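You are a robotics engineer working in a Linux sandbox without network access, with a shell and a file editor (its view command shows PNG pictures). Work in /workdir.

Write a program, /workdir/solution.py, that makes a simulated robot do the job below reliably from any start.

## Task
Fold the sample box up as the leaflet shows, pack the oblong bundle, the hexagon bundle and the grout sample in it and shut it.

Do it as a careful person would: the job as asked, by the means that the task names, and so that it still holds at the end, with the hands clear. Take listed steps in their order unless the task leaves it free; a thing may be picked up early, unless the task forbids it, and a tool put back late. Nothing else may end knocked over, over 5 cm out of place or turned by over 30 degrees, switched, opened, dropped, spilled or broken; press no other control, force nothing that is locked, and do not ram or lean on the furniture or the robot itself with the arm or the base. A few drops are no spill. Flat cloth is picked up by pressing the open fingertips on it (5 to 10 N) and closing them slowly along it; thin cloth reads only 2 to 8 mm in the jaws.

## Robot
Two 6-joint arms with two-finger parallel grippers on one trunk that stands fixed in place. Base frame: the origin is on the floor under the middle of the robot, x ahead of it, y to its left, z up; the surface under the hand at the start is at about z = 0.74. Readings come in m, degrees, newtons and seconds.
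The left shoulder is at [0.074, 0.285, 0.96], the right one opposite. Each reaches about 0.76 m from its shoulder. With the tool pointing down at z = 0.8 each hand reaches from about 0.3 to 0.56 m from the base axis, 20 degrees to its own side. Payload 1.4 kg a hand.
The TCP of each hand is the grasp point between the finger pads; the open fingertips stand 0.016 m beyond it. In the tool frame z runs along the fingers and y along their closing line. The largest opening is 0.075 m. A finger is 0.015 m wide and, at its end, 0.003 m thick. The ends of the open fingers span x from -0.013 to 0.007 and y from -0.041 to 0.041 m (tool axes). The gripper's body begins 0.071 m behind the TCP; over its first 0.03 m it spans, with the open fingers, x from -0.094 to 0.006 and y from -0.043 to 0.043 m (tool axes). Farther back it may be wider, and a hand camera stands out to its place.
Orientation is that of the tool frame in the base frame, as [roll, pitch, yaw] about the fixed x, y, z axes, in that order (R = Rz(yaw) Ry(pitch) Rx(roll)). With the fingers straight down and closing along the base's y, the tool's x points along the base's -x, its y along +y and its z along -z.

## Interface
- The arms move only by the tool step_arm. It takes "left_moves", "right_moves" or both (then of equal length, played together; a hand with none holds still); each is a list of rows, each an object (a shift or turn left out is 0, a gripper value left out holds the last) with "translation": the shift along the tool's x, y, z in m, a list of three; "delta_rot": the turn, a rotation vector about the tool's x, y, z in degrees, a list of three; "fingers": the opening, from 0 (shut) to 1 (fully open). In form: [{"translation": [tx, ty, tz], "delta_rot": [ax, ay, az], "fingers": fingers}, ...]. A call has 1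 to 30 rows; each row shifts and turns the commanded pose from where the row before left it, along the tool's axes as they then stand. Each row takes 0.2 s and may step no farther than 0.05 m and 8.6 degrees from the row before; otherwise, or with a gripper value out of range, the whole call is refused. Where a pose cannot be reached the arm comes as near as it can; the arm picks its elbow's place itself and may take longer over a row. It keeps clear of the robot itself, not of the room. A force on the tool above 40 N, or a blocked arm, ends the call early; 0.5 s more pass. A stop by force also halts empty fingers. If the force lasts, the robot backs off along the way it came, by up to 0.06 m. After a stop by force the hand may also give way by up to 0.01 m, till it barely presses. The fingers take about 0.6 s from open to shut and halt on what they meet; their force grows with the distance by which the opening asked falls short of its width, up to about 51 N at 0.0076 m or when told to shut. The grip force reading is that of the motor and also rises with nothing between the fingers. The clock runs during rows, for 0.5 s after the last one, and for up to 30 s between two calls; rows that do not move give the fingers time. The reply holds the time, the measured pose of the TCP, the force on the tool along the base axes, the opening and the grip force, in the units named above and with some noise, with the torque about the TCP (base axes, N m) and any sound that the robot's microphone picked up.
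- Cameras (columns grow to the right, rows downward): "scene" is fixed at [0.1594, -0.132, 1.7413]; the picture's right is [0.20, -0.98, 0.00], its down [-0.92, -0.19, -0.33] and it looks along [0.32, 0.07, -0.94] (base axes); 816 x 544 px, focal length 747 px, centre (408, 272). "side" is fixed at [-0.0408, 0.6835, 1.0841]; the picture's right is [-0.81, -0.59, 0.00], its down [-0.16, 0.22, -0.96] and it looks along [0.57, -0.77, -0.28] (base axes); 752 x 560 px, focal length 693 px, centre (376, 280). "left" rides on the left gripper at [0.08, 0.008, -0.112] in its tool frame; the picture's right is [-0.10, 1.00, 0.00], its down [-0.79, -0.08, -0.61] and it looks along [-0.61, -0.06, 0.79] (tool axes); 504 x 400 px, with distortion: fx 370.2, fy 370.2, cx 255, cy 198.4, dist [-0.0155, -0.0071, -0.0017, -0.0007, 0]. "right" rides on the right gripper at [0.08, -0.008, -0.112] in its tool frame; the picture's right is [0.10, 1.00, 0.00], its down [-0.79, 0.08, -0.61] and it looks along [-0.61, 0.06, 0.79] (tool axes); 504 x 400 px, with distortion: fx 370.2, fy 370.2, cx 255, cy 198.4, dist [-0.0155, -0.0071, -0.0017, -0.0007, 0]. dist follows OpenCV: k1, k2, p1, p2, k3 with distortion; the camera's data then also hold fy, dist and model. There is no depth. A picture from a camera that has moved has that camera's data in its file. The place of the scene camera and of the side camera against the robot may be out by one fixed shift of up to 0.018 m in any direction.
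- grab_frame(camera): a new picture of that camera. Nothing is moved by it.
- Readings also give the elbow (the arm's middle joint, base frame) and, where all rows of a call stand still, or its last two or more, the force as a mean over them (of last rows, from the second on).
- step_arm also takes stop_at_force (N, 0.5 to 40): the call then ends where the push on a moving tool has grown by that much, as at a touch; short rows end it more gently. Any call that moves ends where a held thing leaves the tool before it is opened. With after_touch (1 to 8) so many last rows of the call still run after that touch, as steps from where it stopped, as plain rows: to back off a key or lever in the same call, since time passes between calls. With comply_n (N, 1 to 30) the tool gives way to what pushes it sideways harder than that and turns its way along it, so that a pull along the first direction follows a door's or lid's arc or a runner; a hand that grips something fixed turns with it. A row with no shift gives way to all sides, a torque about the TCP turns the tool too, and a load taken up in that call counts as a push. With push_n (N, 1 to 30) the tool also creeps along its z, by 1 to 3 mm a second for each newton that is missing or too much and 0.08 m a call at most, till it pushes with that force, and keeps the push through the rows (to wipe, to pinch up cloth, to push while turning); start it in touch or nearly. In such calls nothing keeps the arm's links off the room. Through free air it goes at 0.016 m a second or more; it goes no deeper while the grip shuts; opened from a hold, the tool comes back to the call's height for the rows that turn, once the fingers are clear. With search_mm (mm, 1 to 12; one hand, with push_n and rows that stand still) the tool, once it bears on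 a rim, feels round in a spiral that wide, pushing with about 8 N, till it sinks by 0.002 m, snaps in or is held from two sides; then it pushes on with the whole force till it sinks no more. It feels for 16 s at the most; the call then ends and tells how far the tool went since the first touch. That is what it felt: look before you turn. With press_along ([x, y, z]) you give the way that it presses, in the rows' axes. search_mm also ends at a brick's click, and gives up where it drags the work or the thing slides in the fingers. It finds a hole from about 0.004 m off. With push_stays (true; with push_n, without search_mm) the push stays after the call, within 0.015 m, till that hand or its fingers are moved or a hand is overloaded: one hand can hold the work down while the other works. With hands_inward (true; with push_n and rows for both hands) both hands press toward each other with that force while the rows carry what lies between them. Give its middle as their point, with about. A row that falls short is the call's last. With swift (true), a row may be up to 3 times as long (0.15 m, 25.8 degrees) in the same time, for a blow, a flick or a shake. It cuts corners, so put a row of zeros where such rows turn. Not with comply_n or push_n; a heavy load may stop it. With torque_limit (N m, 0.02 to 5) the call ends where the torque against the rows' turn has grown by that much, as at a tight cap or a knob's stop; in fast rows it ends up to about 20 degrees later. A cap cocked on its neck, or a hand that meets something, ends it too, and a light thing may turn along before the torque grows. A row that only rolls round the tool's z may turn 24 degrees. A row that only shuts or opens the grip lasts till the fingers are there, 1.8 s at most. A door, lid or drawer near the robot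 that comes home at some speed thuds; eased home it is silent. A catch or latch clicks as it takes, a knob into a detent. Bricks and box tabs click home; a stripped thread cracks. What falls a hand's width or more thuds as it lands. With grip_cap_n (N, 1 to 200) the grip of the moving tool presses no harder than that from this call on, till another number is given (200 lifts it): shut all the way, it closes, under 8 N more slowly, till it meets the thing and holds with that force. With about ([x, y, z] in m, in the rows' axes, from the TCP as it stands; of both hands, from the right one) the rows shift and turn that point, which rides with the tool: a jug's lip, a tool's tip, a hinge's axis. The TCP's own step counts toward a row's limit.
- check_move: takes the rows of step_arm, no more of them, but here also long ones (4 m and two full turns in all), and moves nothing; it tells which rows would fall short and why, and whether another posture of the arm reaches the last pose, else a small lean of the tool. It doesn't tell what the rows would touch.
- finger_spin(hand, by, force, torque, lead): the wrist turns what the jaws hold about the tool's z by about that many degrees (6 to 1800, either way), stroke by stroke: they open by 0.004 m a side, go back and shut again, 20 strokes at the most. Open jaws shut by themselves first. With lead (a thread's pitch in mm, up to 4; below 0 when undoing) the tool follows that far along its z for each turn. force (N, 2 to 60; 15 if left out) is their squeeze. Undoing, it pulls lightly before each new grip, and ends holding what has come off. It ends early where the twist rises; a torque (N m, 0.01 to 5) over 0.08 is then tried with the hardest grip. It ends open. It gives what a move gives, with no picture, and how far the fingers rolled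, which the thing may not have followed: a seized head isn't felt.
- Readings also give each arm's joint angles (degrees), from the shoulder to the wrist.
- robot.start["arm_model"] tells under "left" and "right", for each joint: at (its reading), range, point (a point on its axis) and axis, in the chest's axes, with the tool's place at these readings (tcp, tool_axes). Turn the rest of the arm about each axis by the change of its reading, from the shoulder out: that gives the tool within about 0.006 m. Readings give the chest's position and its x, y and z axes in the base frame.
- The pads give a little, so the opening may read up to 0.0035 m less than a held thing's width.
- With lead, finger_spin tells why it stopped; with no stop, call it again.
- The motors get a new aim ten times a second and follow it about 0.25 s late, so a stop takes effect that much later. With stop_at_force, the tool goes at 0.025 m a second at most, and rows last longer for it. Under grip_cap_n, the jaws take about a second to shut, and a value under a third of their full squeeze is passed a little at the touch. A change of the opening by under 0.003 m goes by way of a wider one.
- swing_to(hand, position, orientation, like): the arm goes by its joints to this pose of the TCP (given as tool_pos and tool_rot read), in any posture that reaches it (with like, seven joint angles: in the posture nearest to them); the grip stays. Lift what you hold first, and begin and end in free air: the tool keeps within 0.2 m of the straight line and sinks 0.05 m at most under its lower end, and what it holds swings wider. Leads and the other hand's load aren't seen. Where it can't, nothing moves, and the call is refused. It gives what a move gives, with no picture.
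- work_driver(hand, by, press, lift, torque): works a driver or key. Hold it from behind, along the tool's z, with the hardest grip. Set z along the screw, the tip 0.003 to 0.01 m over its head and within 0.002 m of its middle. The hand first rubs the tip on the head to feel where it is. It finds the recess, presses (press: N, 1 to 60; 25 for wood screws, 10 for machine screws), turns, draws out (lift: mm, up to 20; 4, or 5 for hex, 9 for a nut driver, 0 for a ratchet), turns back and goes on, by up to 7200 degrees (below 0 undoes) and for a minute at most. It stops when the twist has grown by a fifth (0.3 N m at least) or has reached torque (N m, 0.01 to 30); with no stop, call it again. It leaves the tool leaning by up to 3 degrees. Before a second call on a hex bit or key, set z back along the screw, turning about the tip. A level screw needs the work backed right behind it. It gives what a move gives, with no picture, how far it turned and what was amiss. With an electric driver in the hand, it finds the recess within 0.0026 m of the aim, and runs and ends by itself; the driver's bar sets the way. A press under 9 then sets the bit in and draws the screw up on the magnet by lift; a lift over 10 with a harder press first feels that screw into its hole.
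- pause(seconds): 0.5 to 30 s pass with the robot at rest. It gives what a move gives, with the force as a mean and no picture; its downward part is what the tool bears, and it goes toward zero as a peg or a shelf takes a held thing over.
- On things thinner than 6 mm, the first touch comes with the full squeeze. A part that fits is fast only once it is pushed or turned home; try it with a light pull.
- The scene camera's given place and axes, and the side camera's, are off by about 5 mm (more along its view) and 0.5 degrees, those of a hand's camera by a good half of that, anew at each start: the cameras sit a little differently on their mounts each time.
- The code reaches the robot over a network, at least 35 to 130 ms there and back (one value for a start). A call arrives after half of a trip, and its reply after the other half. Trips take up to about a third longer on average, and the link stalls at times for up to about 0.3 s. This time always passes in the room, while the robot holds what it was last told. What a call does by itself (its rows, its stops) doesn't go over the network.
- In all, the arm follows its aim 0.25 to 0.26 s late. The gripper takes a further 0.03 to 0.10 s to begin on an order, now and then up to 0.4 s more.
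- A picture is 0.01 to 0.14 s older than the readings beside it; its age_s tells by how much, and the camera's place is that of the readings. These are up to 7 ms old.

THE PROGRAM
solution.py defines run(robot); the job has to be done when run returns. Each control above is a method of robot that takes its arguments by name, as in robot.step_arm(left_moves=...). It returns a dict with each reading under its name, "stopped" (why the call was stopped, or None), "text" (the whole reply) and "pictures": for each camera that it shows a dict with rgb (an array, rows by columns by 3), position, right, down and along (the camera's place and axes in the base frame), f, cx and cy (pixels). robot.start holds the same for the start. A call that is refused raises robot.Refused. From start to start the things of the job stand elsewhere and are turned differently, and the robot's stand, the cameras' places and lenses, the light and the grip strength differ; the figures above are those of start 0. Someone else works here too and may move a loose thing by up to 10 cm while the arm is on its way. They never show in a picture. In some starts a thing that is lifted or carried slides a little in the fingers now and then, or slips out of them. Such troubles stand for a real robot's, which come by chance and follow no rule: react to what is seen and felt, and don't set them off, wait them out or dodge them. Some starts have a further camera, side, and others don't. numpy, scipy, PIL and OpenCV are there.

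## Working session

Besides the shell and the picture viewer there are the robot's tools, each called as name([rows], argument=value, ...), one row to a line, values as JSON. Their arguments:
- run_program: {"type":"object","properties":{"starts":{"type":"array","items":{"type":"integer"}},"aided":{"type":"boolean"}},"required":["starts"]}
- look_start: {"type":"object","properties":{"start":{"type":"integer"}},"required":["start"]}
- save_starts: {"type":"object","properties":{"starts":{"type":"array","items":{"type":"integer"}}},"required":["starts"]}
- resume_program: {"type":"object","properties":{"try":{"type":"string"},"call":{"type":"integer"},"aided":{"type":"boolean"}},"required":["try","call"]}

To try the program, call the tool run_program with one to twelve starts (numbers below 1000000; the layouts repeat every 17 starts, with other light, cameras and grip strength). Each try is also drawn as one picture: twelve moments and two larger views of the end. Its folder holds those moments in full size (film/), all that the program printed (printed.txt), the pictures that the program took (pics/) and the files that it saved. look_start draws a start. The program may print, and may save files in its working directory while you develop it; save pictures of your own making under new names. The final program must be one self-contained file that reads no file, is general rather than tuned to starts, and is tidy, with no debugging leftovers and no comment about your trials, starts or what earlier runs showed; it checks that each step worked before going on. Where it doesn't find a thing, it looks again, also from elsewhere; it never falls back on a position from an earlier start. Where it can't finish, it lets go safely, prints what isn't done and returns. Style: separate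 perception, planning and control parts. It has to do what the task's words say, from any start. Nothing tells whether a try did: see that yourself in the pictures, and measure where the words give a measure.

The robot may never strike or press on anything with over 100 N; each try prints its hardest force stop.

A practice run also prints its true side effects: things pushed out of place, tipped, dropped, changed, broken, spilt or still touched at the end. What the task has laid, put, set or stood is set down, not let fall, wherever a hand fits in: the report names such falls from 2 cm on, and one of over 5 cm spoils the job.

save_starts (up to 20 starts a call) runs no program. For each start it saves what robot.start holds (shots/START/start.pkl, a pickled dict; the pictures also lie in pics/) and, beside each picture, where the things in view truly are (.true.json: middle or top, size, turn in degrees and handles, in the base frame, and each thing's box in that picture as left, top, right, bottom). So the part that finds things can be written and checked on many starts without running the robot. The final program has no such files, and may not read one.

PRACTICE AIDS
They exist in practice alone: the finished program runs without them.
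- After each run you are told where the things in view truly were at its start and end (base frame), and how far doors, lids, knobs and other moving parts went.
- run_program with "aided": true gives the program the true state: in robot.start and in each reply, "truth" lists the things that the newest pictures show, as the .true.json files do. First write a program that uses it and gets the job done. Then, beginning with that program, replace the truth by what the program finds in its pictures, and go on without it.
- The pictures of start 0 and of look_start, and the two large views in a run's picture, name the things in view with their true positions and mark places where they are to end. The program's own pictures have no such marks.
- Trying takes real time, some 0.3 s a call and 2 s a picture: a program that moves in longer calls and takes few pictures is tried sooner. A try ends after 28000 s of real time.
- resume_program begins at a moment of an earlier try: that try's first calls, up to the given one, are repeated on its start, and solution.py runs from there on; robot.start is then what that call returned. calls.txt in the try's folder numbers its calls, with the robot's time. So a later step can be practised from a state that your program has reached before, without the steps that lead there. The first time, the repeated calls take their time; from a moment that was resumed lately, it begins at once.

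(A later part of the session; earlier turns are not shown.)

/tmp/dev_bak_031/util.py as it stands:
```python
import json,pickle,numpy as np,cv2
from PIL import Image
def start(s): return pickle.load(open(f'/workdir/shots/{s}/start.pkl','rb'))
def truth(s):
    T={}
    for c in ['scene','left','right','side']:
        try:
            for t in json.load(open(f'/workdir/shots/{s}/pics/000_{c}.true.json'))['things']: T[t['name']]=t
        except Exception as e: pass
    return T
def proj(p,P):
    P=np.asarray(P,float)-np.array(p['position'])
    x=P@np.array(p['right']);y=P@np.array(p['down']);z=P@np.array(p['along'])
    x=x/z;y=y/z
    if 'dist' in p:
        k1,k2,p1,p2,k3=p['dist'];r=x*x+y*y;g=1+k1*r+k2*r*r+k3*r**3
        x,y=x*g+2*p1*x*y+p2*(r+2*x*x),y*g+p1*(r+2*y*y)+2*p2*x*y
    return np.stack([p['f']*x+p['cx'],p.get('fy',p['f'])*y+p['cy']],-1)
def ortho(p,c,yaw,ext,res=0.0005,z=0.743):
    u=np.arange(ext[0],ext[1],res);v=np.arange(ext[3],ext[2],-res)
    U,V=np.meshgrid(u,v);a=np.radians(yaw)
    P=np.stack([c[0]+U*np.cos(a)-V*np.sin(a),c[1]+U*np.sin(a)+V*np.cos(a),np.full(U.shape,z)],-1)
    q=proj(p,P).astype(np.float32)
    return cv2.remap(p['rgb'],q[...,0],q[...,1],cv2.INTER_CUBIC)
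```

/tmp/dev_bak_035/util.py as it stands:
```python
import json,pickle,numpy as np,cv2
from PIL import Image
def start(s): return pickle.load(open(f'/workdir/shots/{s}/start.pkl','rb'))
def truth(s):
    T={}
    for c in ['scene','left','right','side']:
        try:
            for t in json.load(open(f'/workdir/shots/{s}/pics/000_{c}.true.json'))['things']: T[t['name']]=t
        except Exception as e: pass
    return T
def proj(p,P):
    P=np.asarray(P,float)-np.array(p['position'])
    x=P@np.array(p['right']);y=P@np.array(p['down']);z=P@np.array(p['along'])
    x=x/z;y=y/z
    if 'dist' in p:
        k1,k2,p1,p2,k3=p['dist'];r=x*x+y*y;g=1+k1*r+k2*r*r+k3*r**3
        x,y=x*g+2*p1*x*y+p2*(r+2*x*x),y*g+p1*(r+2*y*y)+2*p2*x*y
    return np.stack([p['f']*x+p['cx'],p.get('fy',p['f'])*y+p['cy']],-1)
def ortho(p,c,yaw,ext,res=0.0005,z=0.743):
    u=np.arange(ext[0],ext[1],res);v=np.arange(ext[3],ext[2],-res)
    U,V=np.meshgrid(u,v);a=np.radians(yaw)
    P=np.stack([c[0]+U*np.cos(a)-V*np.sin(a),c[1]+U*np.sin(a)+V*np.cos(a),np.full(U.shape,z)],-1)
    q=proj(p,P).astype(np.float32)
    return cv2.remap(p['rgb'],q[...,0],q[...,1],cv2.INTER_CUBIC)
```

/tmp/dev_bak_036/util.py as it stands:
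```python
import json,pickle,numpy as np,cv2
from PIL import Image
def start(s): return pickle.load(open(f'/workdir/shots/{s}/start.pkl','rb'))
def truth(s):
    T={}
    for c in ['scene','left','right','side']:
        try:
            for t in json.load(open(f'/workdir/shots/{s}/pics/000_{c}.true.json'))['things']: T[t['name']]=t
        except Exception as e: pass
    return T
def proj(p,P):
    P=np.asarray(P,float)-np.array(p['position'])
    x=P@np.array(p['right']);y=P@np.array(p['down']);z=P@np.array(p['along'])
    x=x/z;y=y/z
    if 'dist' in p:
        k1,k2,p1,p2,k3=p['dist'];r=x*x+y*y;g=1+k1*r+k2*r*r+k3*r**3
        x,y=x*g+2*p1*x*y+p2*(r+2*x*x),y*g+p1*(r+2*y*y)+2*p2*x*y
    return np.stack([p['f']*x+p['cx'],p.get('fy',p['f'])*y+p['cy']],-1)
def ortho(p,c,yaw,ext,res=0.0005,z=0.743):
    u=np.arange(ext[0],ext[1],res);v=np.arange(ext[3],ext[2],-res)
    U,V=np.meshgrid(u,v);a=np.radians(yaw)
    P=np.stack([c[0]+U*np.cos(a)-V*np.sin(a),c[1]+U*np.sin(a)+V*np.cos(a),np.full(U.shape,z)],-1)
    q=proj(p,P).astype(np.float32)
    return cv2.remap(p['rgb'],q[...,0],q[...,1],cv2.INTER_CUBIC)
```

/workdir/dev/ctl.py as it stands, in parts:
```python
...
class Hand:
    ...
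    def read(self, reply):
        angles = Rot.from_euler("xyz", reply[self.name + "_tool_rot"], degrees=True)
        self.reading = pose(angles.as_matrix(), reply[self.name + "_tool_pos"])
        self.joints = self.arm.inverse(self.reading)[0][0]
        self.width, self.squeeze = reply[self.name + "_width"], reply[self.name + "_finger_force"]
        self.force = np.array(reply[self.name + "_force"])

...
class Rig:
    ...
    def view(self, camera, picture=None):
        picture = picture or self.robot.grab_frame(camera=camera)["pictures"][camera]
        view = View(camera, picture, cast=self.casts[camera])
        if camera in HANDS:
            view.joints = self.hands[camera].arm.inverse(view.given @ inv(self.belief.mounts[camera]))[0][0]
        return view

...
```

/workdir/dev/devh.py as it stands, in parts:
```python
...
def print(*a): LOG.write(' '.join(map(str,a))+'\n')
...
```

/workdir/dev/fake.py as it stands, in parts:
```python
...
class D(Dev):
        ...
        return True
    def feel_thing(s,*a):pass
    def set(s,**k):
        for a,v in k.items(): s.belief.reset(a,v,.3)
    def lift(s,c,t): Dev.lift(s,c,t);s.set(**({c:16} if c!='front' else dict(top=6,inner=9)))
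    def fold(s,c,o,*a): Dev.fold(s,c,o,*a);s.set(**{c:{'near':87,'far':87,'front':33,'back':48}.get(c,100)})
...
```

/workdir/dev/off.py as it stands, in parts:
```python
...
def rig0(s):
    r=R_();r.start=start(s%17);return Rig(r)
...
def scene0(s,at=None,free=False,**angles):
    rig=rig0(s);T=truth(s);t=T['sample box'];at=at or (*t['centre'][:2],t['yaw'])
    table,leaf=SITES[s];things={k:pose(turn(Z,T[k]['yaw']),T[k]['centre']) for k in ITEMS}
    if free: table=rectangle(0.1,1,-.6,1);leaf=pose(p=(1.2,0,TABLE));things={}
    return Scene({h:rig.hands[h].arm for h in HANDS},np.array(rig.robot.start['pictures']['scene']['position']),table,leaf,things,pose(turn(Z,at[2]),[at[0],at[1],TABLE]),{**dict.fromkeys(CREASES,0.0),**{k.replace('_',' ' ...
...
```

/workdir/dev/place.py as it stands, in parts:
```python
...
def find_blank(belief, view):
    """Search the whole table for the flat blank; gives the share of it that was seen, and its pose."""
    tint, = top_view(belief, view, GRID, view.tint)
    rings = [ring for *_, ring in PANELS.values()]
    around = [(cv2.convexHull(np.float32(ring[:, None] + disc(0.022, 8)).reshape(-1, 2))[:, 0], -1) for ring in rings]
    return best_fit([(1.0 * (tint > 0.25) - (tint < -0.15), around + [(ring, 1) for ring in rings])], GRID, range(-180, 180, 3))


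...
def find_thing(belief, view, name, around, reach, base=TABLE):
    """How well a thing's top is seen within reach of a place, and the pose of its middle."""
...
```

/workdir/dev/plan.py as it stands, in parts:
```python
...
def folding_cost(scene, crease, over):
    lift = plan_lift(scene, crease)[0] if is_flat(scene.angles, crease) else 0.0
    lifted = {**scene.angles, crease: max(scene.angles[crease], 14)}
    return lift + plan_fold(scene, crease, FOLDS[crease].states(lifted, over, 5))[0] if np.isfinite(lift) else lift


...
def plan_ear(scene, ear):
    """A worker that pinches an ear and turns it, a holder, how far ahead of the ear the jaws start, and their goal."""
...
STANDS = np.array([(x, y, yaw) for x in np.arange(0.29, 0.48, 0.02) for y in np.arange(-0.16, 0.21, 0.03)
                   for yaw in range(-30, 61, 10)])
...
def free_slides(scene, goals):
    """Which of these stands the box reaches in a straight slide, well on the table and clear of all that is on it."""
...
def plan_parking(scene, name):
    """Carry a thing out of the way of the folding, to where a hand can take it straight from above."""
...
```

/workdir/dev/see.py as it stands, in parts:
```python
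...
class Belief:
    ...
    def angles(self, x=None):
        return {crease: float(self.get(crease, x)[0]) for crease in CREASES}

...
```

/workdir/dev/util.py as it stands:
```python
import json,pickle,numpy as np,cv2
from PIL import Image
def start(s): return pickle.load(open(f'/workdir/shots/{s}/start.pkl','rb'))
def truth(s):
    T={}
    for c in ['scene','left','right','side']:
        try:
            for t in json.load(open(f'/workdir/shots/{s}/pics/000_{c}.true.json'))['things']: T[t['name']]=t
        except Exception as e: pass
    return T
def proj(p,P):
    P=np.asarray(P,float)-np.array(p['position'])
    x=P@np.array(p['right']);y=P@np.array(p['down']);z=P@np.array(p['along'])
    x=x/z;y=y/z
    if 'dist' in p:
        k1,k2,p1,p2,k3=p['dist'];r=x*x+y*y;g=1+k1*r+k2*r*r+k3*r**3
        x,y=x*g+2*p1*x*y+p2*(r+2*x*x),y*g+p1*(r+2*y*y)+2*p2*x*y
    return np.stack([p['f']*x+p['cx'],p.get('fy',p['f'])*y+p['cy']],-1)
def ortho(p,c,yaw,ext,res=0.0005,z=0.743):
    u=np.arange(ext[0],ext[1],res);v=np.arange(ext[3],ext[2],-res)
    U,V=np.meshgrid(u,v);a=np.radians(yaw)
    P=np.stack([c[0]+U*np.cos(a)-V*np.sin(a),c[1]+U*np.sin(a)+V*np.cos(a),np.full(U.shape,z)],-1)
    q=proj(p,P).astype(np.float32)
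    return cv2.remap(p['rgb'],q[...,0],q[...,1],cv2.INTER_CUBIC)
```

```bash
cd /workdir; sed -i 's/def lift(s,c,t): Dev.lift(s,c,t)/def lift(s,c): Dev.lift(s,c)/' dev/fake.py; sed -i 's/def feel_thing(s,\*a):pass/def feel_thing(s,*a):pass\n    def set_down(s,h): print("SETDOWN")/' dev/fake.py; (mkdir -p /tmp/dry; time timeout 550 python3 dev/fake.py 9 2>&1 | tail -5); grep -e DONE -e FAIL -e '^the' -e '^pack' -e '^mov' -e 'PLAN.*slide' /tmp/dry/log.txt | cut -c1-50 | tail -32
```

```text
DONE moving the samples aside 28 t=37 
DONE the near side 88 t=134 near=87
PLAN 88 slide [37.  2. 30.] 1 0.00 l c=0.00 at=[-1
DONE the far side 155 t=253 near=87 far=87
DONE the near front ear 167 t=285 near=87 nfe=85 f
PLAN 167 slide [37. -1. 10.] 1 0.00 l c=0.00 at=[-
DONE the far front ear 187 t=336 near=87 nfe=85 fa
DONE the near back ear 199 t=364 near=87 nfe=85 nb
DONE the far back ear 211 t=394 near=87 nfe=85 nbe
DONE the near front ear 211 t=394 near=87 nfe=85 n
DONE the far front ear 211 t=394 near=87 nfe=85 nb
PLAN 211 slide [ 39.   2. -10.] 1 0.00 l c=0.00 at
DONE the front wall 274 t=495 front=33 top=6 inner
DONE the inner wall 311 t=536 front=90 top=81 inne
PLAN 311 slide [43. -1. 40.] 1 0.00 l c=0.00 at=[-
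DONE the far wing 374 t=636 front=90 top=81 inner=
PLAN 374 slide [43. -7.  0.] 1 0.00 l c=0.00 at=[-
DONE the near wing 438 t=746 front=90 top=81 inner
DONE the flap 496 t=840 front=90 top=81 inner=98 f
DONE the back wall 508 t=861 front=90 top=81 inner
PLAN 508 slide [41. -1. 20.] 1 0.00 l c=0.00 at=[-
DONE the back wall 553 t=931 front=90 top=81 inner
DONE packing the oblong bundle 567 t=950 front=90 
DONE packing the hexagon bundle 581 t=972 front=90
DONE packing the grout sample 609 t=1011 front=90 
DONE shutting the lid 644 t=1056 front=90 top=81 i
real	2m14.989s
user	2m49.269s
sys	0m1.619s
```

```bash
cd /workdir; free -m | head -2; cat > /tmp/mem.py <<'E'
import resource
exec(open('/workdir/dev/off.py').read())
m=lambda t:print(t,resource.getrusage(0).ru_maxrss//1024)
m('load');sc=scene0(9);m('scene')
rig=rig0(9);v=rig.view('scene',rig.robot.start['pictures']['scene']);find_blank(rig.belief,v);m('blank')
find_thing(rig.belief,v,'oblong bundle',np.array([.5,-.1,0]),.45);m('thing')
folding_cost(sc,'near',162);m('fold')
plan_parking(sc,'grout sample');m('park')
sc.angles.update(near=88,far=88);plan_ear(sc,'near front ear');m('ear')
free_slides(sc,STANDS);m('slides')
E
python3 /tmp/mem.py
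```

```text
               total        used        free      shared  buff/cache   available
Mem:            3987         375        3538          13         308        3611
load 88
scene 110
blank 114
thing 142
fold 164
park 164
ear 164
slides 164
```

run_program(starts=[9,0,13,15,11,26,23,30,32,43,34,47], aided=true)

```text
start 9: the program ran to its end; ended at 832 s after 418 calls; force stops 1, the hardest at 40 N; side effects: none; picture: runs/037_start9/film.png
truly, at the start (base frame, m): sample box middle [0.431, -0.001, 0.741], turned 9.0 degrees; oblong bundle middle [0.42, -0.293, 0.75], turned 106.0 degrees; sample box inside top [0.43, 0.001, 0.743], turned 9.0 degrees; hexagon bundle middle [0.314, -0.195, 0.75], turned 2.0 degrees; grout sample middle [0.696, -0.176, 0.755], turned 122.0 degrees; sample box left back ear middle [0.298, 0.086, 0.741], turned to 0.0 degrees (shut 90.0, open 0.0); sample box left side middle [0.315, -0.02, 0.741], turned to 0.0 degrees (shut 90.0, open 0.0); sample box left front ear middle [0.333, -0.126, 0.741], turned to -0.0 degrees (shut 90.0, open 0.0); sample box back wall middle [0.413, 0.105, 0.741], turned to -0.0 degrees (shut 90.0, open 0.0); sample box left lid wing middle [0.291, 0.192, 0.741], turned to 0.0 degrees (shut 90.0, open 0.0); sample box inner wall middle [0.457, -0.163, 0.741], turned to -0.0 degrees (shut 90.0, open 0.0); sample box wall top middle [0.453, -0.135, 0.741], turned to -0.0 degrees (shut 90.0, open 0.0); sample box front wall middle [0.448, -0.106, 0.741], turned to -0.0 degrees (shut 90.0, open 0.0); sample box lid middle [0.397, 0.206, 0.741], turned to 0.0 degrees (shut 90.0, open 0.0); sample box right back ear middle [0.529, 0.124, 0.741], turned to 0.0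 degrees (shut 90.0, open 0.0); sample box right side middle [0.546, 0.019, 0.741], turned to 0.0 degrees (shut 90.0, open 0.0)
truly, at the end (base frame, m): sample box middle [0.307, 0.103, 0.742], turned 6.0 degrees; oblong bundle middle [0.395, -0.34, 0.751], turned -180.0 degrees; sample box inside top [0.307, 0.105, 0.743], turned 6.0 degrees; hexagon bundle middle [0.477, -0.427, 0.75], turned 40.0 degrees; grout sample middle [0.696, -0.176, 0.755], turned 122.0 degrees; sample box inner wall middle [0.324, -0.06, 0.742], turned to 0.4 degrees (shut 90.0, open 0.0); sample box wall top middle [0.321, -0.032, 0.742], turned to 0.4 degrees (shut 90.0, open 0.0); sample box front wall middle [0.318, -0.003, 0.742], turned to 0.2 degrees (shut 90.0, open 0.0); sample box left front ear middle [0.253, 0.019, 0.768], turned to 89.3 degrees (shut 90.0, open 0.0); sample box right front ear middle [0.379, 0.031, 0.769], turned to 87.6 degrees (shut 90.0, open 0.0); sample box left side middle [0.215, 0.093, 0.767], turned to 88.6 degrees (shut 90.0, open 0.0); sample box right side middle [0.399, 0.113, 0.767], turned to 86.8 degrees (shut 90.0, open 0.0); sample box left back ear middle [0.235, 0.175, 0.768], turned to 87.8 degrees (shut 90.0, open 0.0); sample box right back ear middle [0.362, 0.189, 0.769], turned to 88.3 degrees (shut 90.0, open 0.0); sample box back wall middle [0.295, 0.21, 0.742], turned to -0.0 degrees (shut 90.0, open 0.0); sample box lid middle [0.284, 0.311, 0.741], turned to 0.0 degrees (shut 90.0, open 0.0)
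truly, parts that move: sample box left back ear turns from 90 (shut) to 0 (open) degrees: 0 at the start, -60.6 to 149.6 on the way, 87.8 at the end; sample box left side turns from 90 (shut) to 0 (open) degrees: 0 at the start, 0 to 155.3 on the way, 88.6 at the end; sample box left front ear turns from 90 (shut) to 0 (open) degrees: -0 at the start, -55.4 to 151.1 on the way, 89.3 at the end; sample box back wall turns from 90 (shut) to 0 (open) degrees: -0 at the start, -0.8 to 0.3 on the way, -0 at the end; sample box left lid wing turns from 90 (shut) to 0 (open) degrees: 0 at the start, 0 to 0 on the way, 0 at the end; sample box inner wall turns from 90 (shut) to 0 (open) degrees: -0 at the start, -0 to 0.5 on the way, 0.4 at the end; sample box wall top turns from 90 (shut) to 0 (open) degrees: -0 at the start, -0.3 to 0.4 on the way, 0.4 at the end; sample box front wall turns from 90 (shut) to 0 (open) degrees: -0 at the start, -0.5 to 1.2 on the way, 0.2 at the end

start 0: the program ran to its end; ended at 990 s after 535 calls; force stops 0; side effects: none; picture: runs/037_start0/film.png
truly, at the start (base frame, m): sample box middle [0.415, -0.011, 0.741], turned 27.0 degrees; oblong bundle middle [0.444, -0.365, 0.75], turned -12.0 degrees; sample box inside top [0.415, -0.009, 0.743], turned 27.0 degrees; hexagon bundle middle [0.358, -0.232, 0.75], turned 76.0 degrees; grout sample middle [0.57, -0.247, 0.755], turned -47.0 degrees; sample box left back ear middle [0.263, 0.033, 0.741], turned to 0.0 degrees (shut 90.0, open 0.0); sample box back wall middle [0.368, 0.085, 0.741], turned to -0.0 degrees (shut 90.0, open 0.0); sample box left lid wing middle [0.225, 0.132, 0.741], turned to 0.0 degrees (shut 90.0, open 0.0); sample box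 left side middle [0.311, -0.063, 0.741], turned to 0.0 degrees (shut 90.0, open 0.0); sample box lid middle [0.322, 0.177, 0.741], turned to -0.0 degrees (shut 90.0, open 0.0); sample box left front ear middle [0.359, -0.159, 0.741], turned to -0.0 degrees (shut 90.0, open 0.0); sample box right back ear middle [0.472, 0.137, 0.741], turned to 0.0 degrees (shut 90.0, open 0.0); sample box lid flap middle [0.278, 0.264, 0.741], turned to 0.0 degrees (shut 90.0, open 0.0); sample box right lid wing middle [0.416, 0.227, 0.741], turned to 0.0 degrees (shut 90.0, open 0.0); sample box front wall middle [0.463, -0.107, 0.741], turned to -0.0 degrees (shut 90.0, open 0.0); sample box right side middle [0.52, 0.042, 0.741], turned to 0.0 degrees (shut 90.0, open 0.0)
truly, at the end (base frame, m): sample box middle [0.336, 0.058, 0.741], turned 7.0 degrees; oblong bundle middle [0.444, -0.365, 0.75], turned -12.0 degrees; sample box inside top [0.336, 0.06, 0.743], turned 7.0 degrees; hexagon bundle middle [0.568, -0.409, 0.75], turned 140.0 degrees; grout sample middle [0.316, -0.435, 0.755], turned 5.0 degrees; sample box inner wall middle [0.354, -0.086, 0.789], turned to 35.9 degrees (shut 90.0, open 0.0); sample box wall top middle [0.352, -0.072, 0.765], turned to 3.6 degrees (shut 90.0, open 0.0); sample box right back ear middle [0.391, 0.153, 0.769], turned to 71.7 degrees (shut 90.0, open 0.0); sample box back wall middle [0.323, 0.165, 0.742], turned to 0.0 degrees (shut 90.0, open 0.0); sample box left back ear middle [0.257, 0.135, 0.771], turned to 73.6 degrees (shut 90.0, open 0.0); sample box front wall middle [0.349, -0.046, 0.752], turned to 24.8 degrees (shut 90.0, open 0.0); sample box right front ear middle [0.41, -0.012, 0.769], turned to 88.5 degrees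 (shut 90.0, open 0.0); sample box right side middle [0.429, 0.07, 0.767], turned to 85.9 degrees (shut 90.0, open 0.0); sample box left front ear middle [0.28, -0.029, 0.772], turned to 87.8 degrees (shut 90.0, open 0.0); sample box left side middle [0.241, 0.046, 0.767], turned to 80.3 degrees (shut 90.0, open 0.0); sample box lid middle [0.31, 0.266, 0.742], turned to -0.0 degrees (shut 90.0, open 0.0)
truly, parts that move: sample box left back ear turns from 90 (shut) to 0 (open) degrees: 0 at the start, -38.3 to 126.8 on the way, 73.6 at the end; sample box back wall turns from 90 (shut) to 0 (open) degrees: -0 at the start, -4.2 to 3.7 on the way, 0 at the end; sample box left lid wing turns from 90 (shut) to 0 (open) degrees: 0 at the start, 0 to 0.2 on the way, 0.2 at the end; sample box left side turns from 90 (shut) to 0 (open) degrees: 0 at the start, 0 to 149.1 on the way, 80.3 at the end; sample box lid turns from 90 (shut) to 0 (open) degrees: -0 at the start, -0.3 to 3.2 on the way, -0 at the end; sample box left front ear turns from 90 (shut) to 0 (open) degrees: -0 at the start, -35.2 to 149.9 on the way, 87.8 at the end; sample box right back ear turns from 90 (shut) to 0 (open) degrees: 0 at the start, -23.1 to 149.4 on the way, 71.7 at the end; sample box lid flap turns from 90 (shut) to 0 (open) degrees: 0 at the start, 0 to 0.1 on the way, 0.1 at the end

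start 13: the program ran to its end; ended at 1024 s after 536 calls; force stops 1, the hardest at 43 N; side effects: sample box on the floor; picture: runs/037_start13/film.png
truly, at the start (base frame, m): sample box middle [0.439, -0.007, 0.741], turned 19.0 degrees; oblong bundle middle [0.417, -0.363, 0.75], turned 164.0 degrees; sample box inside top [0.438, -0.006, 0.743], turned 19.0 degrees; hexagon bundle middle [0.395, -0.261, 0.75], turned 23.0 degrees; grout sample middle [0.685, -0.225, 0.755], turned 172.0 degrees; sample box left back ear middle [0.293, 0.056, 0.741], turned to 0.0 degrees (shut 90.0, open 0.0); sample box left side middle [0.328, -0.045, 0.741], turned to 0.0 degrees (shut 90.0, open 0.0); sample box left lid wing middle [0.269, 0.159, 0.741], turned to 0.0 degrees (shut 90.0, open 0.0); sample box back wall middle [0.404, 0.094, 0.741], turned to -0.0 degrees (shut 90.0, open 0.0); sample box left front ear middle [0.363, -0.147, 0.741], turned to -0.0 degrees (shut 90.0, open 0.0); sample box lid middle [0.371, 0.191, 0.741], turned to -0.0 degrees (shut 90.0, open 0.0); sample box front wall middle [0.473, -0.109, 0.741], turned to -0.0 degrees (shut 90.0, open 0.0); sample box inner wall middle [0.492, -0.163, 0.741], turned to -0.0 degrees (shut 90.0, open 0.0); sample box lid flap middle [0.339, 0.283, 0.741], turned to 0.0 degrees (shut 90.0, open 0.0); sample box right back ear middle [0.515, 0.132, 0.741], turned to 0.0 degrees (shut 90.0, open 0.0); sample box wall top middle [0.483, -0.136, 0.741], turned to -0.0 degrees (shut 90.0, open 0.0)
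truly, at the end (base frame, m): sample box middle [-0.153, 0.321, 0.002], turned -73.0 degrees; oblong bundle middle [0.417, -0.363, 0.75], turned 164.0 degrees; sample box inside top [-0.151, 0.321, 0.003], turned -73.0 degrees; hexagon bundle middle [0.405, -0.459, 0.75], turned 102.0 degrees; grout sample middle [0.685, -0.225, 0.755], turned 172.0 degrees; leaflet middle [0.765, 0.104, 0.873], turned -92.0 degrees
truly, parts that move: sample box left back ear turns from 90 (shut) to 0 (open) degrees: 0 at the start, -74.2 to 150.1 on the way, 88.4 at the end; sample box left side turns from 90 (shut) to 0 (open) degrees: 0 at the start, 0 to 159.6 on the way, 92 at the end; sample box left lid wing turns from 90 (shut) to 0 (open) degrees: 0 at the start, 0 to 0 on the way, 0 at the end; sample box back wall turns from 90 (shut) to 0 (open) degrees: -0 at the start, -1.5 to 0.3 on the way, -0.1 at the end; sample box left front ear turns from 90 (shut) to 0 (open) degrees: -0 at the start, -74.2 to 149.9 on the way, 0.1 at the end; sample box lid turns from 90 (shut) to 0 (open) degrees: -0 at the start, -0.2 to 1.2 on the way, 0 at the end; sample box front wall turns from 90 (shut) to 0 (open) degrees: -0 at the start, -1.2 to 0.5 on the way, 0 at the end; sample box inner wall turns from 90 (shut) to 0 (open) degrees: -0 at the start, -0 to 0.7 on the way, 0.2 at the end

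start 15: the program ran to its end; ended at 1714 s after 1000 calls; force stops 0; side effects: sample box lid is still touched; picture: runs/037_start15/film.png
truly, at the start (base frame, m): sample box middle [0.359, 0.051, 0.741], turned 15.0 degrees; oblong bundle middle [0.294, -0.271, 0.75], turned -34.0 degrees; sample box inside top [0.358, 0.053, 0.743], turned 15.0 degrees; hexagon bundle middle [0.466, -0.243, 0.75], turned -144.0 degrees; grout sample middle [0.249, -0.162, 0.755], turned 117.0 degrees; sample box left side middle [0.246, 0.02, 0.741], turned to 0.0 degrees (shut 90.0, open 0.0); sample box left back ear middle [0.218, 0.123, 0.741], turned to 0.0 degrees (shut 90.0, open 0.0); sample box back wall middle [0.33, 0.154, 0.741], turned to -0.0 degrees (shut 90.0, open 0.0); sample box left front ear middle [0.275, -0.084, 0.741], turned to -0.0 degrees (shut 90.0, open 0.0); sample box front wall middle [0.387, -0.052, 0.741], turned to -0.0 degrees (shut 90.0, open 0.0); sample box left lid wing middle [0.199, 0.227, 0.741], turned to 0.0 degrees (shut 90.0, open 0.0); sample box lid middle [0.303, 0.253, 0.741], turned to 0.0 degrees (shut 90.0, open 0.0); sample box wall top middle [0.395, -0.08, 0.741], turned to -0.0 degrees (shut 90.0, open 0.0); sample box right side middle [0.472, 0.082, 0.741], turned to 0.0 degrees (shut 90.0, open 0.0); sample box right back ear middle [0.443, 0.185, 0.741], turned to 0.0 degrees (shut 90.0, open 0.0); sample box inner wall middle [0.403, -0.108, 0.741], turned to -0.0 degrees (shut 90.0, open 0.0)
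truly, at the end (base frame, m): sample box middle [0.415, -0.025, 0.741], turned 18.0 degrees; oblong bundle middle [0.569, -0.305, 0.751], turned 100.0 degrees; sample box inside top [0.414, -0.023, 0.743], turned 18.0 degrees; hexagon bundle middle [0.475, -0.393, 0.75], turned -60.0 degrees; grout sample middle [0.364, -0.397, 0.755], turned 46.0 degrees; sample box lid flap middle [0.355, 0.159, 0.913], turned to 89.6 degrees (shut 90.0, open 0.0); sample box wall top middle [0.439, -0.099, 0.793], turned to 87.8 degrees (shut 90.0, open 0.0); sample box inner wall middle [0.438, -0.096, 0.768], turned to 91.4 degrees (shut 90.0, open 0.0); sample box front wall middle [0.44, -0.102, 0.767], turned to 89.4 degrees (shut 90.0, open 0.0); sample box lid middle [0.365, 0.13, 0.841], turned to 1.1 degrees (shut 90.0, open 0.0); sample box left front ear middle [0.379, -0.118, 0.767], turned to 89.6 degrees (shut 90.0, open 0.0); sample box right front ear middle [0.498, -0.08, 0.767], turned to 89.6 degrees (shut 90.0, open 0.0); sample box left side middle [0.327, -0.053, 0.767], turned to 89.4 degrees (shut 90.0, open 0.0); sample box right lid wing middle [0.45, 0.143, 0.855], turned to 95.8 degrees (shut 90.0, open 0.0); sample box right side middle [0.502, 0.004, 0.767], turned to 89.1 degrees (shut 90.0, open 0.0); sample box left lid wing middle [0.29, 0.092, 0.855], turned to 102.6 degrees (shut 90.0, open 0.0)
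truly, parts that move: sample box left side turns from 90 (shut) to 0 (open) degrees: 0 at the start, 0 to 149.5 on the way, 89.4 at the end; sample box left back ear turns from 90 (shut) to 0 (open) degrees: 0 at the start, -40 to 150.4 on the way, 89 at the end; sample box back wall turns from 90 (shut) to 0 (open) degrees: -0 at the start, -1.3 to 90.5 on the way, 42.3 at the end; sample box left front ear turns from 90 (shut) to 0 (open) degrees: -0 at the start, -35.3 to 149.7 on the way, 89.6 at the end; sample box front wall turns from 90 (shut) to 0 (open) degrees: -0 at the start, -0.3 to 90.6 on the way, 89.4 at the end; sample box left lid wing turns from 90 (shut) to 0 (open) degrees: 0 at the start, 0 to 171.5 on the way, 102.6 at the end; sample box lid turns from 90 (shut) to 0 (open) degrees: 0 at the start, -4.1 to 13.9 on the way, 1.1 at the end; sample box wall top turns from 90 (shut) to 0 (open) degrees: -0 at the start, -0.3 to 89.9 on the way, 87.8 at the end

start 11: the program ran to its end; ended at 819 s after 412 calls; force stops 2, the hardest at 43 N; side effects: none; picture: runs/037_start11/film.png
truly, at the start (base frame, m): sample box middle [0.436, 0.076, 0.741], turned 16.0 degrees; oblong bundle middle [0.489, -0.234, 0.75], turned -14.0 degrees; sample box inside top [0.435, 0.078, 0.743], turned 16.0 degrees; hexagon bundle middle [0.333, -0.143, 0.75], turned 58.0 degrees; grout sample middle [0.676, -0.193, 0.755], turned -45.0 degrees; sample box left side middle [0.323, 0.044, 0.741], turned to 0.0 degrees (shut 90.0, open 0.0); sample box left back ear middle [0.294, 0.147, 0.741], turned to 0.0 degrees (shut 90.0, open 0.0); sample box left front ear middle [0.353, -0.059, 0.741], turned to -0.0 degrees (shut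 90.0, open 0.0); sample box back wall middle [0.406, 0.179, 0.741], turned to -0.0 degrees (shut 90.0, open 0.0); sample box inner wall middle [0.481, -0.082, 0.741], turned to -0.0 degrees (shut 90.0, open 0.0); sample box wall top middle [0.473, -0.055, 0.741], turned to -0.0 degrees (shut 90.0, open 0.0); sample box left lid wing middle [0.275, 0.251, 0.741], turned to 0.0 degrees (shut 90.0, open 0.0); sample box front wall middle [0.465, -0.027, 0.741], turned to -0.0 degrees (shut 90.0, open 0.0); sample box lid middle [0.379, 0.277, 0.741], turned to 0.0 degrees (shut 90.0, open 0.0); sample box right side middle [0.548, 0.108, 0.741], turned to 0.0 degrees (shut 90.0, open 0.0); sample box right back ear middle [0.519, 0.211, 0.741], turned to 0.0 degrees (shut 90.0, open 0.0)
truly, at the end (base frame, m): sample box middle [0.4, 0.092, 0.742], turned -10.0 degrees; oblong bundle middle [0.543, -0.247, 0.751], turned -59.0 degrees; sample box inside top [0.4, 0.094, 0.743], turned -10.0 degrees; hexagon bundle middle [0.514, -0.366, 0.75], turned 161.0 degrees; grout sample middle [0.676, -0.193, 0.755], turned -45.0 degrees; sample box inner wall middle [0.373, -0.07, 0.742], turned to 0.2 degrees (shut 90.0, open 0.0); sample box wall top middle [0.378, -0.042, 0.742], turned to -0.1 degrees (shut 90.0, open 0.0); sample box front wall middle [0.382, -0.014, 0.742], turned to -0.1 degrees (shut 90.0, open 0.0); sample box right front ear middle [0.45, 0.003, 0.768], turned to 87.8 degrees (shut 90.0, open 0.0); sample box left front ear middle [0.327, 0.024, 0.766], turned to 88.3 degrees (shut 90.0, open 0.0); sample box right side middle [0.492, 0.077, 0.767], turned to 87.3 degrees (shut 90.0, open 0.0); sample box left side middle [0.311, 0.107, 0.767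], turned to 91.9 degrees (shut 90.0, open 0.0); sample box right back ear middle [0.477, 0.159, 0.768], turned to 88.0 degrees (shut 90.0, open 0.0); sample box left back ear middle [0.352, 0.18, 0.766], turned to 88.3 degrees (shut 90.0, open 0.0); sample box back wall middle [0.418, 0.198, 0.741], turned to 0.0 degrees (shut 90.0, open 0.0); leaflet middle [0.736, 0.105, 0.873], turned -88.0 degrees
truly, parts that move: sample box left side turns from 90 (shut) to 0 (open) degrees: 0 at the start, 0 to 159.5 on the way, 91.9 at the end; sample box left back ear turns from 90 (shut) to 0 (open) degrees: 0 at the start, -74 to 150.1 on the way, 88.3 at the end; sample box left front ear turns from 90 (shut) to 0 (open) degrees: -0 at the start, -74 to 150.1 on the way, 88.3 at the end; sample box back wall turns from 90 (shut) to 0 (open) degrees: -0 at the start, -0.8 to 0.3 on the way, 0 at the end; sample box inner wall turns from 90 (shut) to 0 (open) degrees: -0 at the start, -0 to 0.5 on the way, 0.2 at the end; sample box wall top turns from 90 (shut) to 0 (open) degrees: -0 at the start, -0.3 to 0.2 on the way, -0.1 at the end; sample box left lid wing turns from 90 (shut) to 0 (open) degrees: 0 at the start, 0 to 0.1 on the way, 0.1 at the end; sample box front wall turns from 90 (shut) to 0 (open) degrees: -0 at the start, -0.6 to 0.4 on the way, -0.1 at the end

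start 26: the program ran to its end; ended at 752 s after 380 calls; force stops 0; side effects: none; picture: runs/037_start26/film.png
truly, at the start (base frame, m): sample box middle [0.431, -0.001, 0.741], turned 9.0 degrees; oblong bundle middle [0.42, -0.293, 0.75], turned 106.0 degrees; sample box inside top [0.43, 0.001, 0.743], turned 9.0 degrees; hexagon bundle middle [0.314, -0.195, 0.75], turned 2.0 degrees; grout sample middle [0.696, -0.176, 0.755], turned 122.0 degrees; sample box left back ear middle [0.298, 0.086, 0.741], turned to 0.0 degrees (shut 90.0, open 0.0); sample box back wall middle [0.413, 0.105, 0.741], turned to -0.0 degrees (shut 90.0, open 0.0); sample box left side middle [0.315, -0.02, 0.741], turned to 0.0 degrees (shut 90.0, open 0.0); sample box left lid wing middle [0.291, 0.192, 0.741], turned to 0.0 degrees (shut 90.0, open 0.0); sample box lid middle [0.397, 0.206, 0.741], turned to 0.0 degrees (shut 90.0, open 0.0); sample box inner wall middle [0.457, -0.163, 0.741], turned to -0.0 degrees (shut 90.0, open 0.0); sample box left front ear middle [0.333, -0.126, 0.741], turned to -0.0 degrees (shut 90.0, open 0.0); sample box wall top middle [0.453, -0.135, 0.741], turned to -0.0 degrees (shut 90.0, open 0.0); sample box front wall middle [0.448, -0.106, 0.741], turned to -0.0 degrees (shut 90.0, open 0.0); sample box right back ear middle [0.529, 0.124, 0.741], turned to 0.0 degrees (shut 90.0, open 0.0); sample box right side middle [0.546, 0.019, 0.741], turned to 0.0 degrees (shut 90.0, open 0.0)
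truly, at the end (base frame, m): sample box middle [0.346, 0.041, 0.742], turned 6.0 degrees; oblong bundle middle [0.365, -0.367, 0.751], turned 178.0 degrees; sample box inside top [0.346, 0.043, 0.743], turned 6.0 degrees; hexagon bundle middle [0.479, -0.424, 0.75], turned 40.0 degrees; grout sample middle [0.696, -0.176, 0.755], turned 122.0 degrees; sample box back wall middle [0.335, 0.148, 0.741], turned to 0.0 degrees (shut 90.0, open 0.0); sample box inner wall middle [0.365, -0.122, 0.741], turned to 0.1 degrees (shut 90.0, open 0.0); sample box wall top middle [0.362, -0.094, 0.742], turned to -0.1 degrees (shut 90.0, open 0.0); sample box front wall middle [0.358, -0.065, 0.742], turned to -0.0 degrees (shut 90.0, open 0.0); sample box right back ear middle [0.434, 0.158, 0.766], turned to -13.8 degrees (shut 90.0, open 0.0); sample box right side middle [0.44, 0.052, 0.767], turned to 85.3 degrees (shut 90.0, open 0.0); sample box left side middle [0.256, 0.031, 0.767], turned to 91.9 degrees (shut 90.0, open 0.0); sample box right front ear middle [0.426, -0.045, 0.769], turned to 56.9 degrees (shut 90.0, open 0.0); sample box left back ear middle [0.226, 0.127, 0.768], turned to -42.8 degrees (shut 90.0, open 0.0); sample box left front ear middle [0.294, -0.045, 0.766], turned to 85.9 degrees (shut 90.0, open 0.0); sample box lid middle [0.323, 0.249, 0.741], turned to -0.0 degrees (shut 90.0, open 0.0)
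truly, parts that move: sample box left back ear turns from 90 (shut) to 0 (open) degrees: 0 at the start, -76.5 to 0.1 on the way, -42.8 at the end; sample box back wall turns from 90 (shut) to 0 (open) degrees: -0 at the start, -1.5 to 0.3 on the way, 0 at the end; sample box left side turns from 90 (shut) to 0 (open) degrees: 0 at the start, 0 to 160.3 on the way, 91.9 at the end; sample box left lid wing turns from 90 (shut) to 0 (open) degrees: 0 at the start, 0 to 0 on the way, 0 at the end; sample box lid turns from 90 (shut) to 0 (open) degrees: 0 at the start, -0.5 to 1 on the way, -0 at the end; sample box inner wall turns from 90 (shut) to 0 (open) degrees: -0 at the start, -0 to 0.1 on the way, 0.1 at the end; sample box left front ear turns from 90 (shut) to 0 (open) degrees: -0 at the start, -76.5 to 149.6 on the way, 85.9 at the end; sample box wall top turns from 90 (shut) to 0 (open) degrees: -0 at the start, -0.1 to -0 on the way, -0.1 at the end

start 23: the program ran to its end; ended at 733 s after 369 calls; force stops 0; side effects: sample box on the floor; picture: runs/037_start23/film.png
truly, at the start (base frame, m): sample box middle [0.405, 0.032, 0.741], turned -18.0 degrees; oblong bundle middle [0.535, -0.259, 0.75], turned -61.0 degrees; sample box inside top [0.405, 0.033, 0.743], turned -18.0 degrees; hexagon bundle middle [0.381, -0.212, 0.75], turned -151.0 degrees; grout sample middle [0.598, -0.146, 0.755], turned 53.0 degrees; sample box left side middle [0.294, 0.069, 0.741], turned to 0.0 degrees (shut 90.0, open 0.0); sample box left front ear middle [0.26, -0.033, 0.741], turned to -0.0 degrees (shut 90.0, open 0.0); sample box inner wall middle [0.353, -0.124, 0.741], turned to -0.0 degrees (shut 90.0, open 0.0);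 sample box front wall middle [0.371, -0.07, 0.741], turned to -0.0 degrees (shut 90.0, open 0.0); sample box left back ear middle [0.328, 0.17, 0.741], turned to 0.0 degrees (shut 90.0, open 0.0); sample box wall top middle [0.362, -0.097, 0.741], turned to -0.0 degrees (shut 90.0, open 0.0); sample box back wall middle [0.439, 0.133, 0.741], turned to -0.0 degrees (shut 90.0, open 0.0); sample box right front ear middle [0.482, -0.107, 0.741], turned to -0.0 degrees (shut 90.0, open 0.0); sample box right side middle [0.516, -0.005, 0.741], turned to 0.0 degrees (shut 90.0, open 0.0); sample box left lid wing middle [0.371, 0.267, 0.741], turned to 0.0 degrees (shut 90.0, open 0.0); sample box lid middle [0.471, 0.23, 0.741], turned to 0.0 degrees (shut 90.0, open 0.0)
truly, at the end (base frame, m): sample box middle [0.313, 0.304, 0.002], turned -5.0 degrees; oblong bundle middle [0.512, -0.366, 0.751], turned -20.0 degrees; sample box inside top [0.313, 0.306, 0.003], turned -5.0 degrees; hexagon bundle middle [0.365, -0.364, 0.75], turned 140.0 degrees; grout sample middle [0.598, -0.146, 0.755], turned 53.0 degrees
truly, parts that move: sample box left side turns from 90 (shut) to 0 (open) degrees: 0 at the start, 0 to 147 on the way, 87.5 at the end; sample box left front ear turns from 90 (shut) to 0 (open) degrees: -0 at the start, -28.5 to 149.9 on the way, 88.2 at the end; sample box inner wall turns from 90 (shut) to 0 (open) degrees: -0 at the start, -0 to 0.4 on the way, 0.3 at the end; sample box front wall turns from 90 (shut) to 0 (open) degrees: -0 at the start, -0.2 to 1.1 on the way, 0.1 at the end; sample box left back ear turns from 90 (shut) to 0 (open) degrees: 0 at the start, -28.5 to 150 on the way, 88.3 at the end; sample box wall top turns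 from 90 (shut) to 0 (open) degrees: -0 at the start, -0.4 to 0.1 on the way, 0.1 at the end; sample box back wall turns from 90 (shut) to 0 (open) degrees: -0 at the start, -4.5 to 0.2 on the way, -0 at the end; sample box right front ear turns from 90 (shut) to 0 (open) degrees: -0 at the start, -35.3 to 149.6 on the way, 88.4 at the end

start 30: the program ran to its end; ended at 619 s after 301 calls; force stops 3, the hardest at 42 N; side effects: sample box right front ear is still touched; picture: runs/037_start30/film.png
truly, at the start (base frame, m): sample box middle [0.439, -0.007, 0.741], turned 19.0 degrees; oblong bundle middle [0.417, -0.363, 0.75], turned 164.0 degrees; sample box inside top [0.438, -0.006, 0.743], turned 19.0 degrees; hexagon bundle middle [0.395, -0.261, 0.75], turned 23.0 degrees; grout sample middle [0.685, -0.225, 0.755], turned 172.0 degrees; sample box left back ear middle [0.293, 0.056, 0.741], turned to 0.0 degrees (shut 90.0, open 0.0); sample box left side middle [0.328, -0.045, 0.741], turned to 0.0 degrees (shut 90.0, open 0.0); sample box left lid wing middle [0.269, 0.159, 0.741], turned to 0.0 degrees (shut 90.0, open 0.0); sample box back wall middle [0.404, 0.094, 0.741], turned to -0.0 degrees (shut 90.0, open 0.0); sample box lid middle [0.371, 0.191, 0.741], turned to -0.0 degrees (shut 90.0, open 0.0); sample box left front ear middle [0.363, -0.147, 0.741], turned to -0.0 degrees (shut 90.0, open 0.0); sample box inner wall middle [0.492, -0.163, 0.741], turned to -0.0 degrees (shut 90.0, open 0.0); sample box front wall middle [0.473, -0.109, 0.741], turned to -0.0 degrees (shut 90.0, open 0.0); sample box wall top middle [0.483, -0.136, 0.741], turned to -0.0 degrees (shut 90.0, open 0.0); sample box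 right back ear middle [0.515, 0.132, 0.741], turned to 0.0 degrees (shut 90.0, open 0.0); sample box lid flap middle [0.339, 0.283, 0.741], turned to 0.0 degrees (shut 90.0, open 0.0)
truly, at the end (base frame, m): sample box middle [0.383, 0.022, 0.773], turned -49.0 degrees; oblong bundle middle [0.417, -0.363, 0.75], turned 164.0 degrees; sample box inside top [0.384, 0.023, 0.775], turned -49.0 degrees; hexagon bundle middle [0.431, -0.49, 0.75], turned 124.0 degrees; grout sample middle [0.685, -0.225, 0.755], turned 172.0 degrees; sample box right front ear middle [0.368, -0.097, 0.811], turned to 66.6 degrees (shut 90.0, open 0.0); sample box left side middle [0.324, 0.091, 0.798], turned to 91.9 degrees (shut 90.0, open 0.0); sample box right side middle [0.451, -0.057, 0.796], turned to 59.8 degrees (shut 90.0, open 0.0); sample box left back ear middle [0.405, 0.16, 0.796], turned to 1.8 degrees (shut 90.0, open 0.0); sample box front wall middle [0.301, -0.048, 0.775], turned to 0.6 degrees (shut 90.0, open 0.0); sample box wall top middle [0.28, -0.067, 0.776], turned to 1.0 degrees (shut 90.0, open 0.0); sample box inner wall middle [0.258, -0.086, 0.778], turned to 0.5 degrees (shut 90.0, open 0.0); sample box left front ear middle [0.283, 0.017, 0.799], turned to 88.0 degrees (shut 90.0, open 0.0); sample box back wall middle [0.464, 0.092, 0.77], turned to -3.9 degrees (shut 90.0, open 0.0); sample box right back ear middle [0.534, 0.01, 0.792], turned to -10.0 degrees (shut 90.0, open 0.0); sample box left lid wing middle [0.473, 0.241, 0.756], turned to 0.2 degrees (shut 90.0, open 0.0)
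truly, parts that move: sample box left back ear turns from 90 (shut) to 0 (open) degrees: 0 at the start, -50.1 to 28.6 on the way, 1.8 at the end; sample box left side turns from 90 (shut) to 0 (open) degrees: 0 at the start, 0 to 153.9 on the way, 91.9 at the end; sample box left lid wing turns from 90 (shut) to 0 (open) degrees: 0 at the start, 0 to 0.2 on the way, 0.2 at the end; sample box back wall turns from 90 (shut) to 0 (open) degrees: -0 at the start, -8 to 0.3 on the way, -3.9 at the end; sample box lid turns from 90 (shut) to 0 (open) degrees: -0 at the start, -4.9 to 0.6 on the way, -4.9 at the end; sample box left front ear turns from 90 (shut) to 0 (open) degrees: -0 at the start, -56 to 149.7 on the way, 88 at the end; sample box inner wall turns from 90 (shut) to 0 (open) degrees: -0 at the start, -0 to 0.5 on the way, 0.5 at the end; sample box front wall turns from 90 (shut) to 0 (open) degrees: -0 at the start, -0 to 6.4 on the way, 0.6 at the end

start 32: the program ran to its end; ended at 1007 s after 518 calls; force stops 1, the hardest at 42 N; side effects: none; picture: runs/037_start32/film.png
truly, at the start (base frame, m): sample box middle [0.359, 0.051, 0.741], turned 15.0 degrees; oblong bundle middle [0.294, -0.271, 0.75], turned -34.0 degrees; sample box inside top [0.358, 0.053, 0.743], turned 15.0 degrees; hexagon bundle middle [0.466, -0.243, 0.75], turned -144.0 degrees; grout sample middle [0.249, -0.162, 0.755], turned 117.0 degrees; sample box left side middle [0.246, 0.02, 0.741], turned to 0.0 degrees (shut 90.0, open 0.0); sample box left front ear middle [0.275, -0.084, 0.741], turned to -0.0 degrees (shut 90.0, open 0.0); sample box left back ear middle [0.218, 0.123, 0.741], turned to 0.0 degrees (shut 90.0, open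 0.0); sample box front wall middle [0.387, -0.052, 0.741], turned to -0.0 degrees (shut 90.0, open 0.0); sample box back wall middle [0.33, 0.154, 0.741], turned to -0.0 degrees (shut 90.0, open 0.0); sample box wall top middle [0.395, -0.08, 0.741], turned to -0.0 degrees (shut 90.0, open 0.0); sample box inner wall middle [0.403, -0.108, 0.741], turned to -0.0 degrees (shut 90.0, open 0.0); sample box right side middle [0.472, 0.082, 0.741], turned to 0.0 degrees (shut 90.0, open 0.0); sample box left lid wing middle [0.199, 0.227, 0.741], turned to 0.0 degrees (shut 90.0, open 0.0); sample box lid middle [0.303, 0.253, 0.741], turned to 0.0 degrees (shut 90.0, open 0.0); sample box right front ear middle [0.5, -0.021, 0.741], turned to -0.0 degrees (shut 90.0, open 0.0)
truly, at the end (base frame, m): sample box middle [0.487, 0.007, 0.741], turned 24.0 degrees; oblong bundle middle [0.362, -0.337, 0.751], turned 0.0 degrees; sample box inside top [0.486, 0.009, 0.743], turned 24.0 degrees; hexagon bundle middle [0.569, -0.336, 0.75], turned 40.0 degrees; grout sample middle [0.482, -0.395, 0.755], turned 39.0 degrees; sample box left front ear middle [0.461, -0.09, 0.768], turned to 88.5 degrees (shut 90.0, open 0.0); sample box left side middle [0.402, -0.03, 0.767], turned to 88.8 degrees (shut 90.0, open 0.0); sample box wall top middle [0.541, -0.118, 0.742], turned to -0.3 degrees (shut 90.0, open 0.0); sample box inner wall middle [0.553, -0.144, 0.742], turned to 0.3 degrees (shut 90.0, open 0.0); sample box front wall middle [0.53, -0.091, 0.742], turned to 0.2 degrees (shut 90.0, open 0.0); sample box left back ear middle [0.397, 0.054, 0.768], turned to 87.8 degrees (shut 90.0, open 0.0); sample box right front ear middle [0.577, -0.039, 0.769], turned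 to 88.3 degrees (shut 90.0, open 0.0); sample box back wall middle [0.443, 0.105, 0.742], turned to 0.0 degrees (shut 90.0, open 0.0); sample box right side middle [0.572, 0.045, 0.767], turned to 85.1 degrees (shut 90.0, open 0.0); sample box left lid wing middle [0.304, 0.159, 0.742], turned to 0.1 degrees (shut 90.0, open 0.0); sample box right back ear middle [0.515, 0.106, 0.769], turned to 88.7 degrees (shut 90.0, open 0.0)
truly, parts that move: sample box left side turns from 90 (shut) to 0 (open) degrees: 0 at the start, 0 to 148.2 on the way, 88.8 at the end; sample box left front ear turns from 90 (shut) to 0 (open) degrees: -0 at the start, -28.6 to 150.2 on the way, 88.5 at the end; sample box left back ear turns from 90 (shut) to 0 (open) degrees: 0 at the start, -34.5 to 149 on the way, 87.8 at the end; sample box front wall turns from 90 (shut) to 0 (open) degrees: -0 at the start, -0.3 to 0.5 on the way, 0.2 at the end; sample box back wall turns from 90 (shut) to 0 (open) degrees: -0 at the start, -0.9 to 0.7 on the way, 0 at the end; sample box wall top turns from 90 (shut) to 0 (open) degrees: -0 at the start, -0.3 to -0 on the way, -0.3 at the end; sample box inner wall turns from 90 (shut) to 0 (open) degrees: -0 at the start, -0 to 0.5 on the way, 0.3 at the end; sample box right side turns from 90 (shut) to 0 (open) degrees: 0 at the start, 0 to 143.2 on the way, 85.1 at the end

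start 43: the program ran to its end; ended at 402 s after 220 calls; force stops 0; side effects: none; picture: runs/037_start43/film.png
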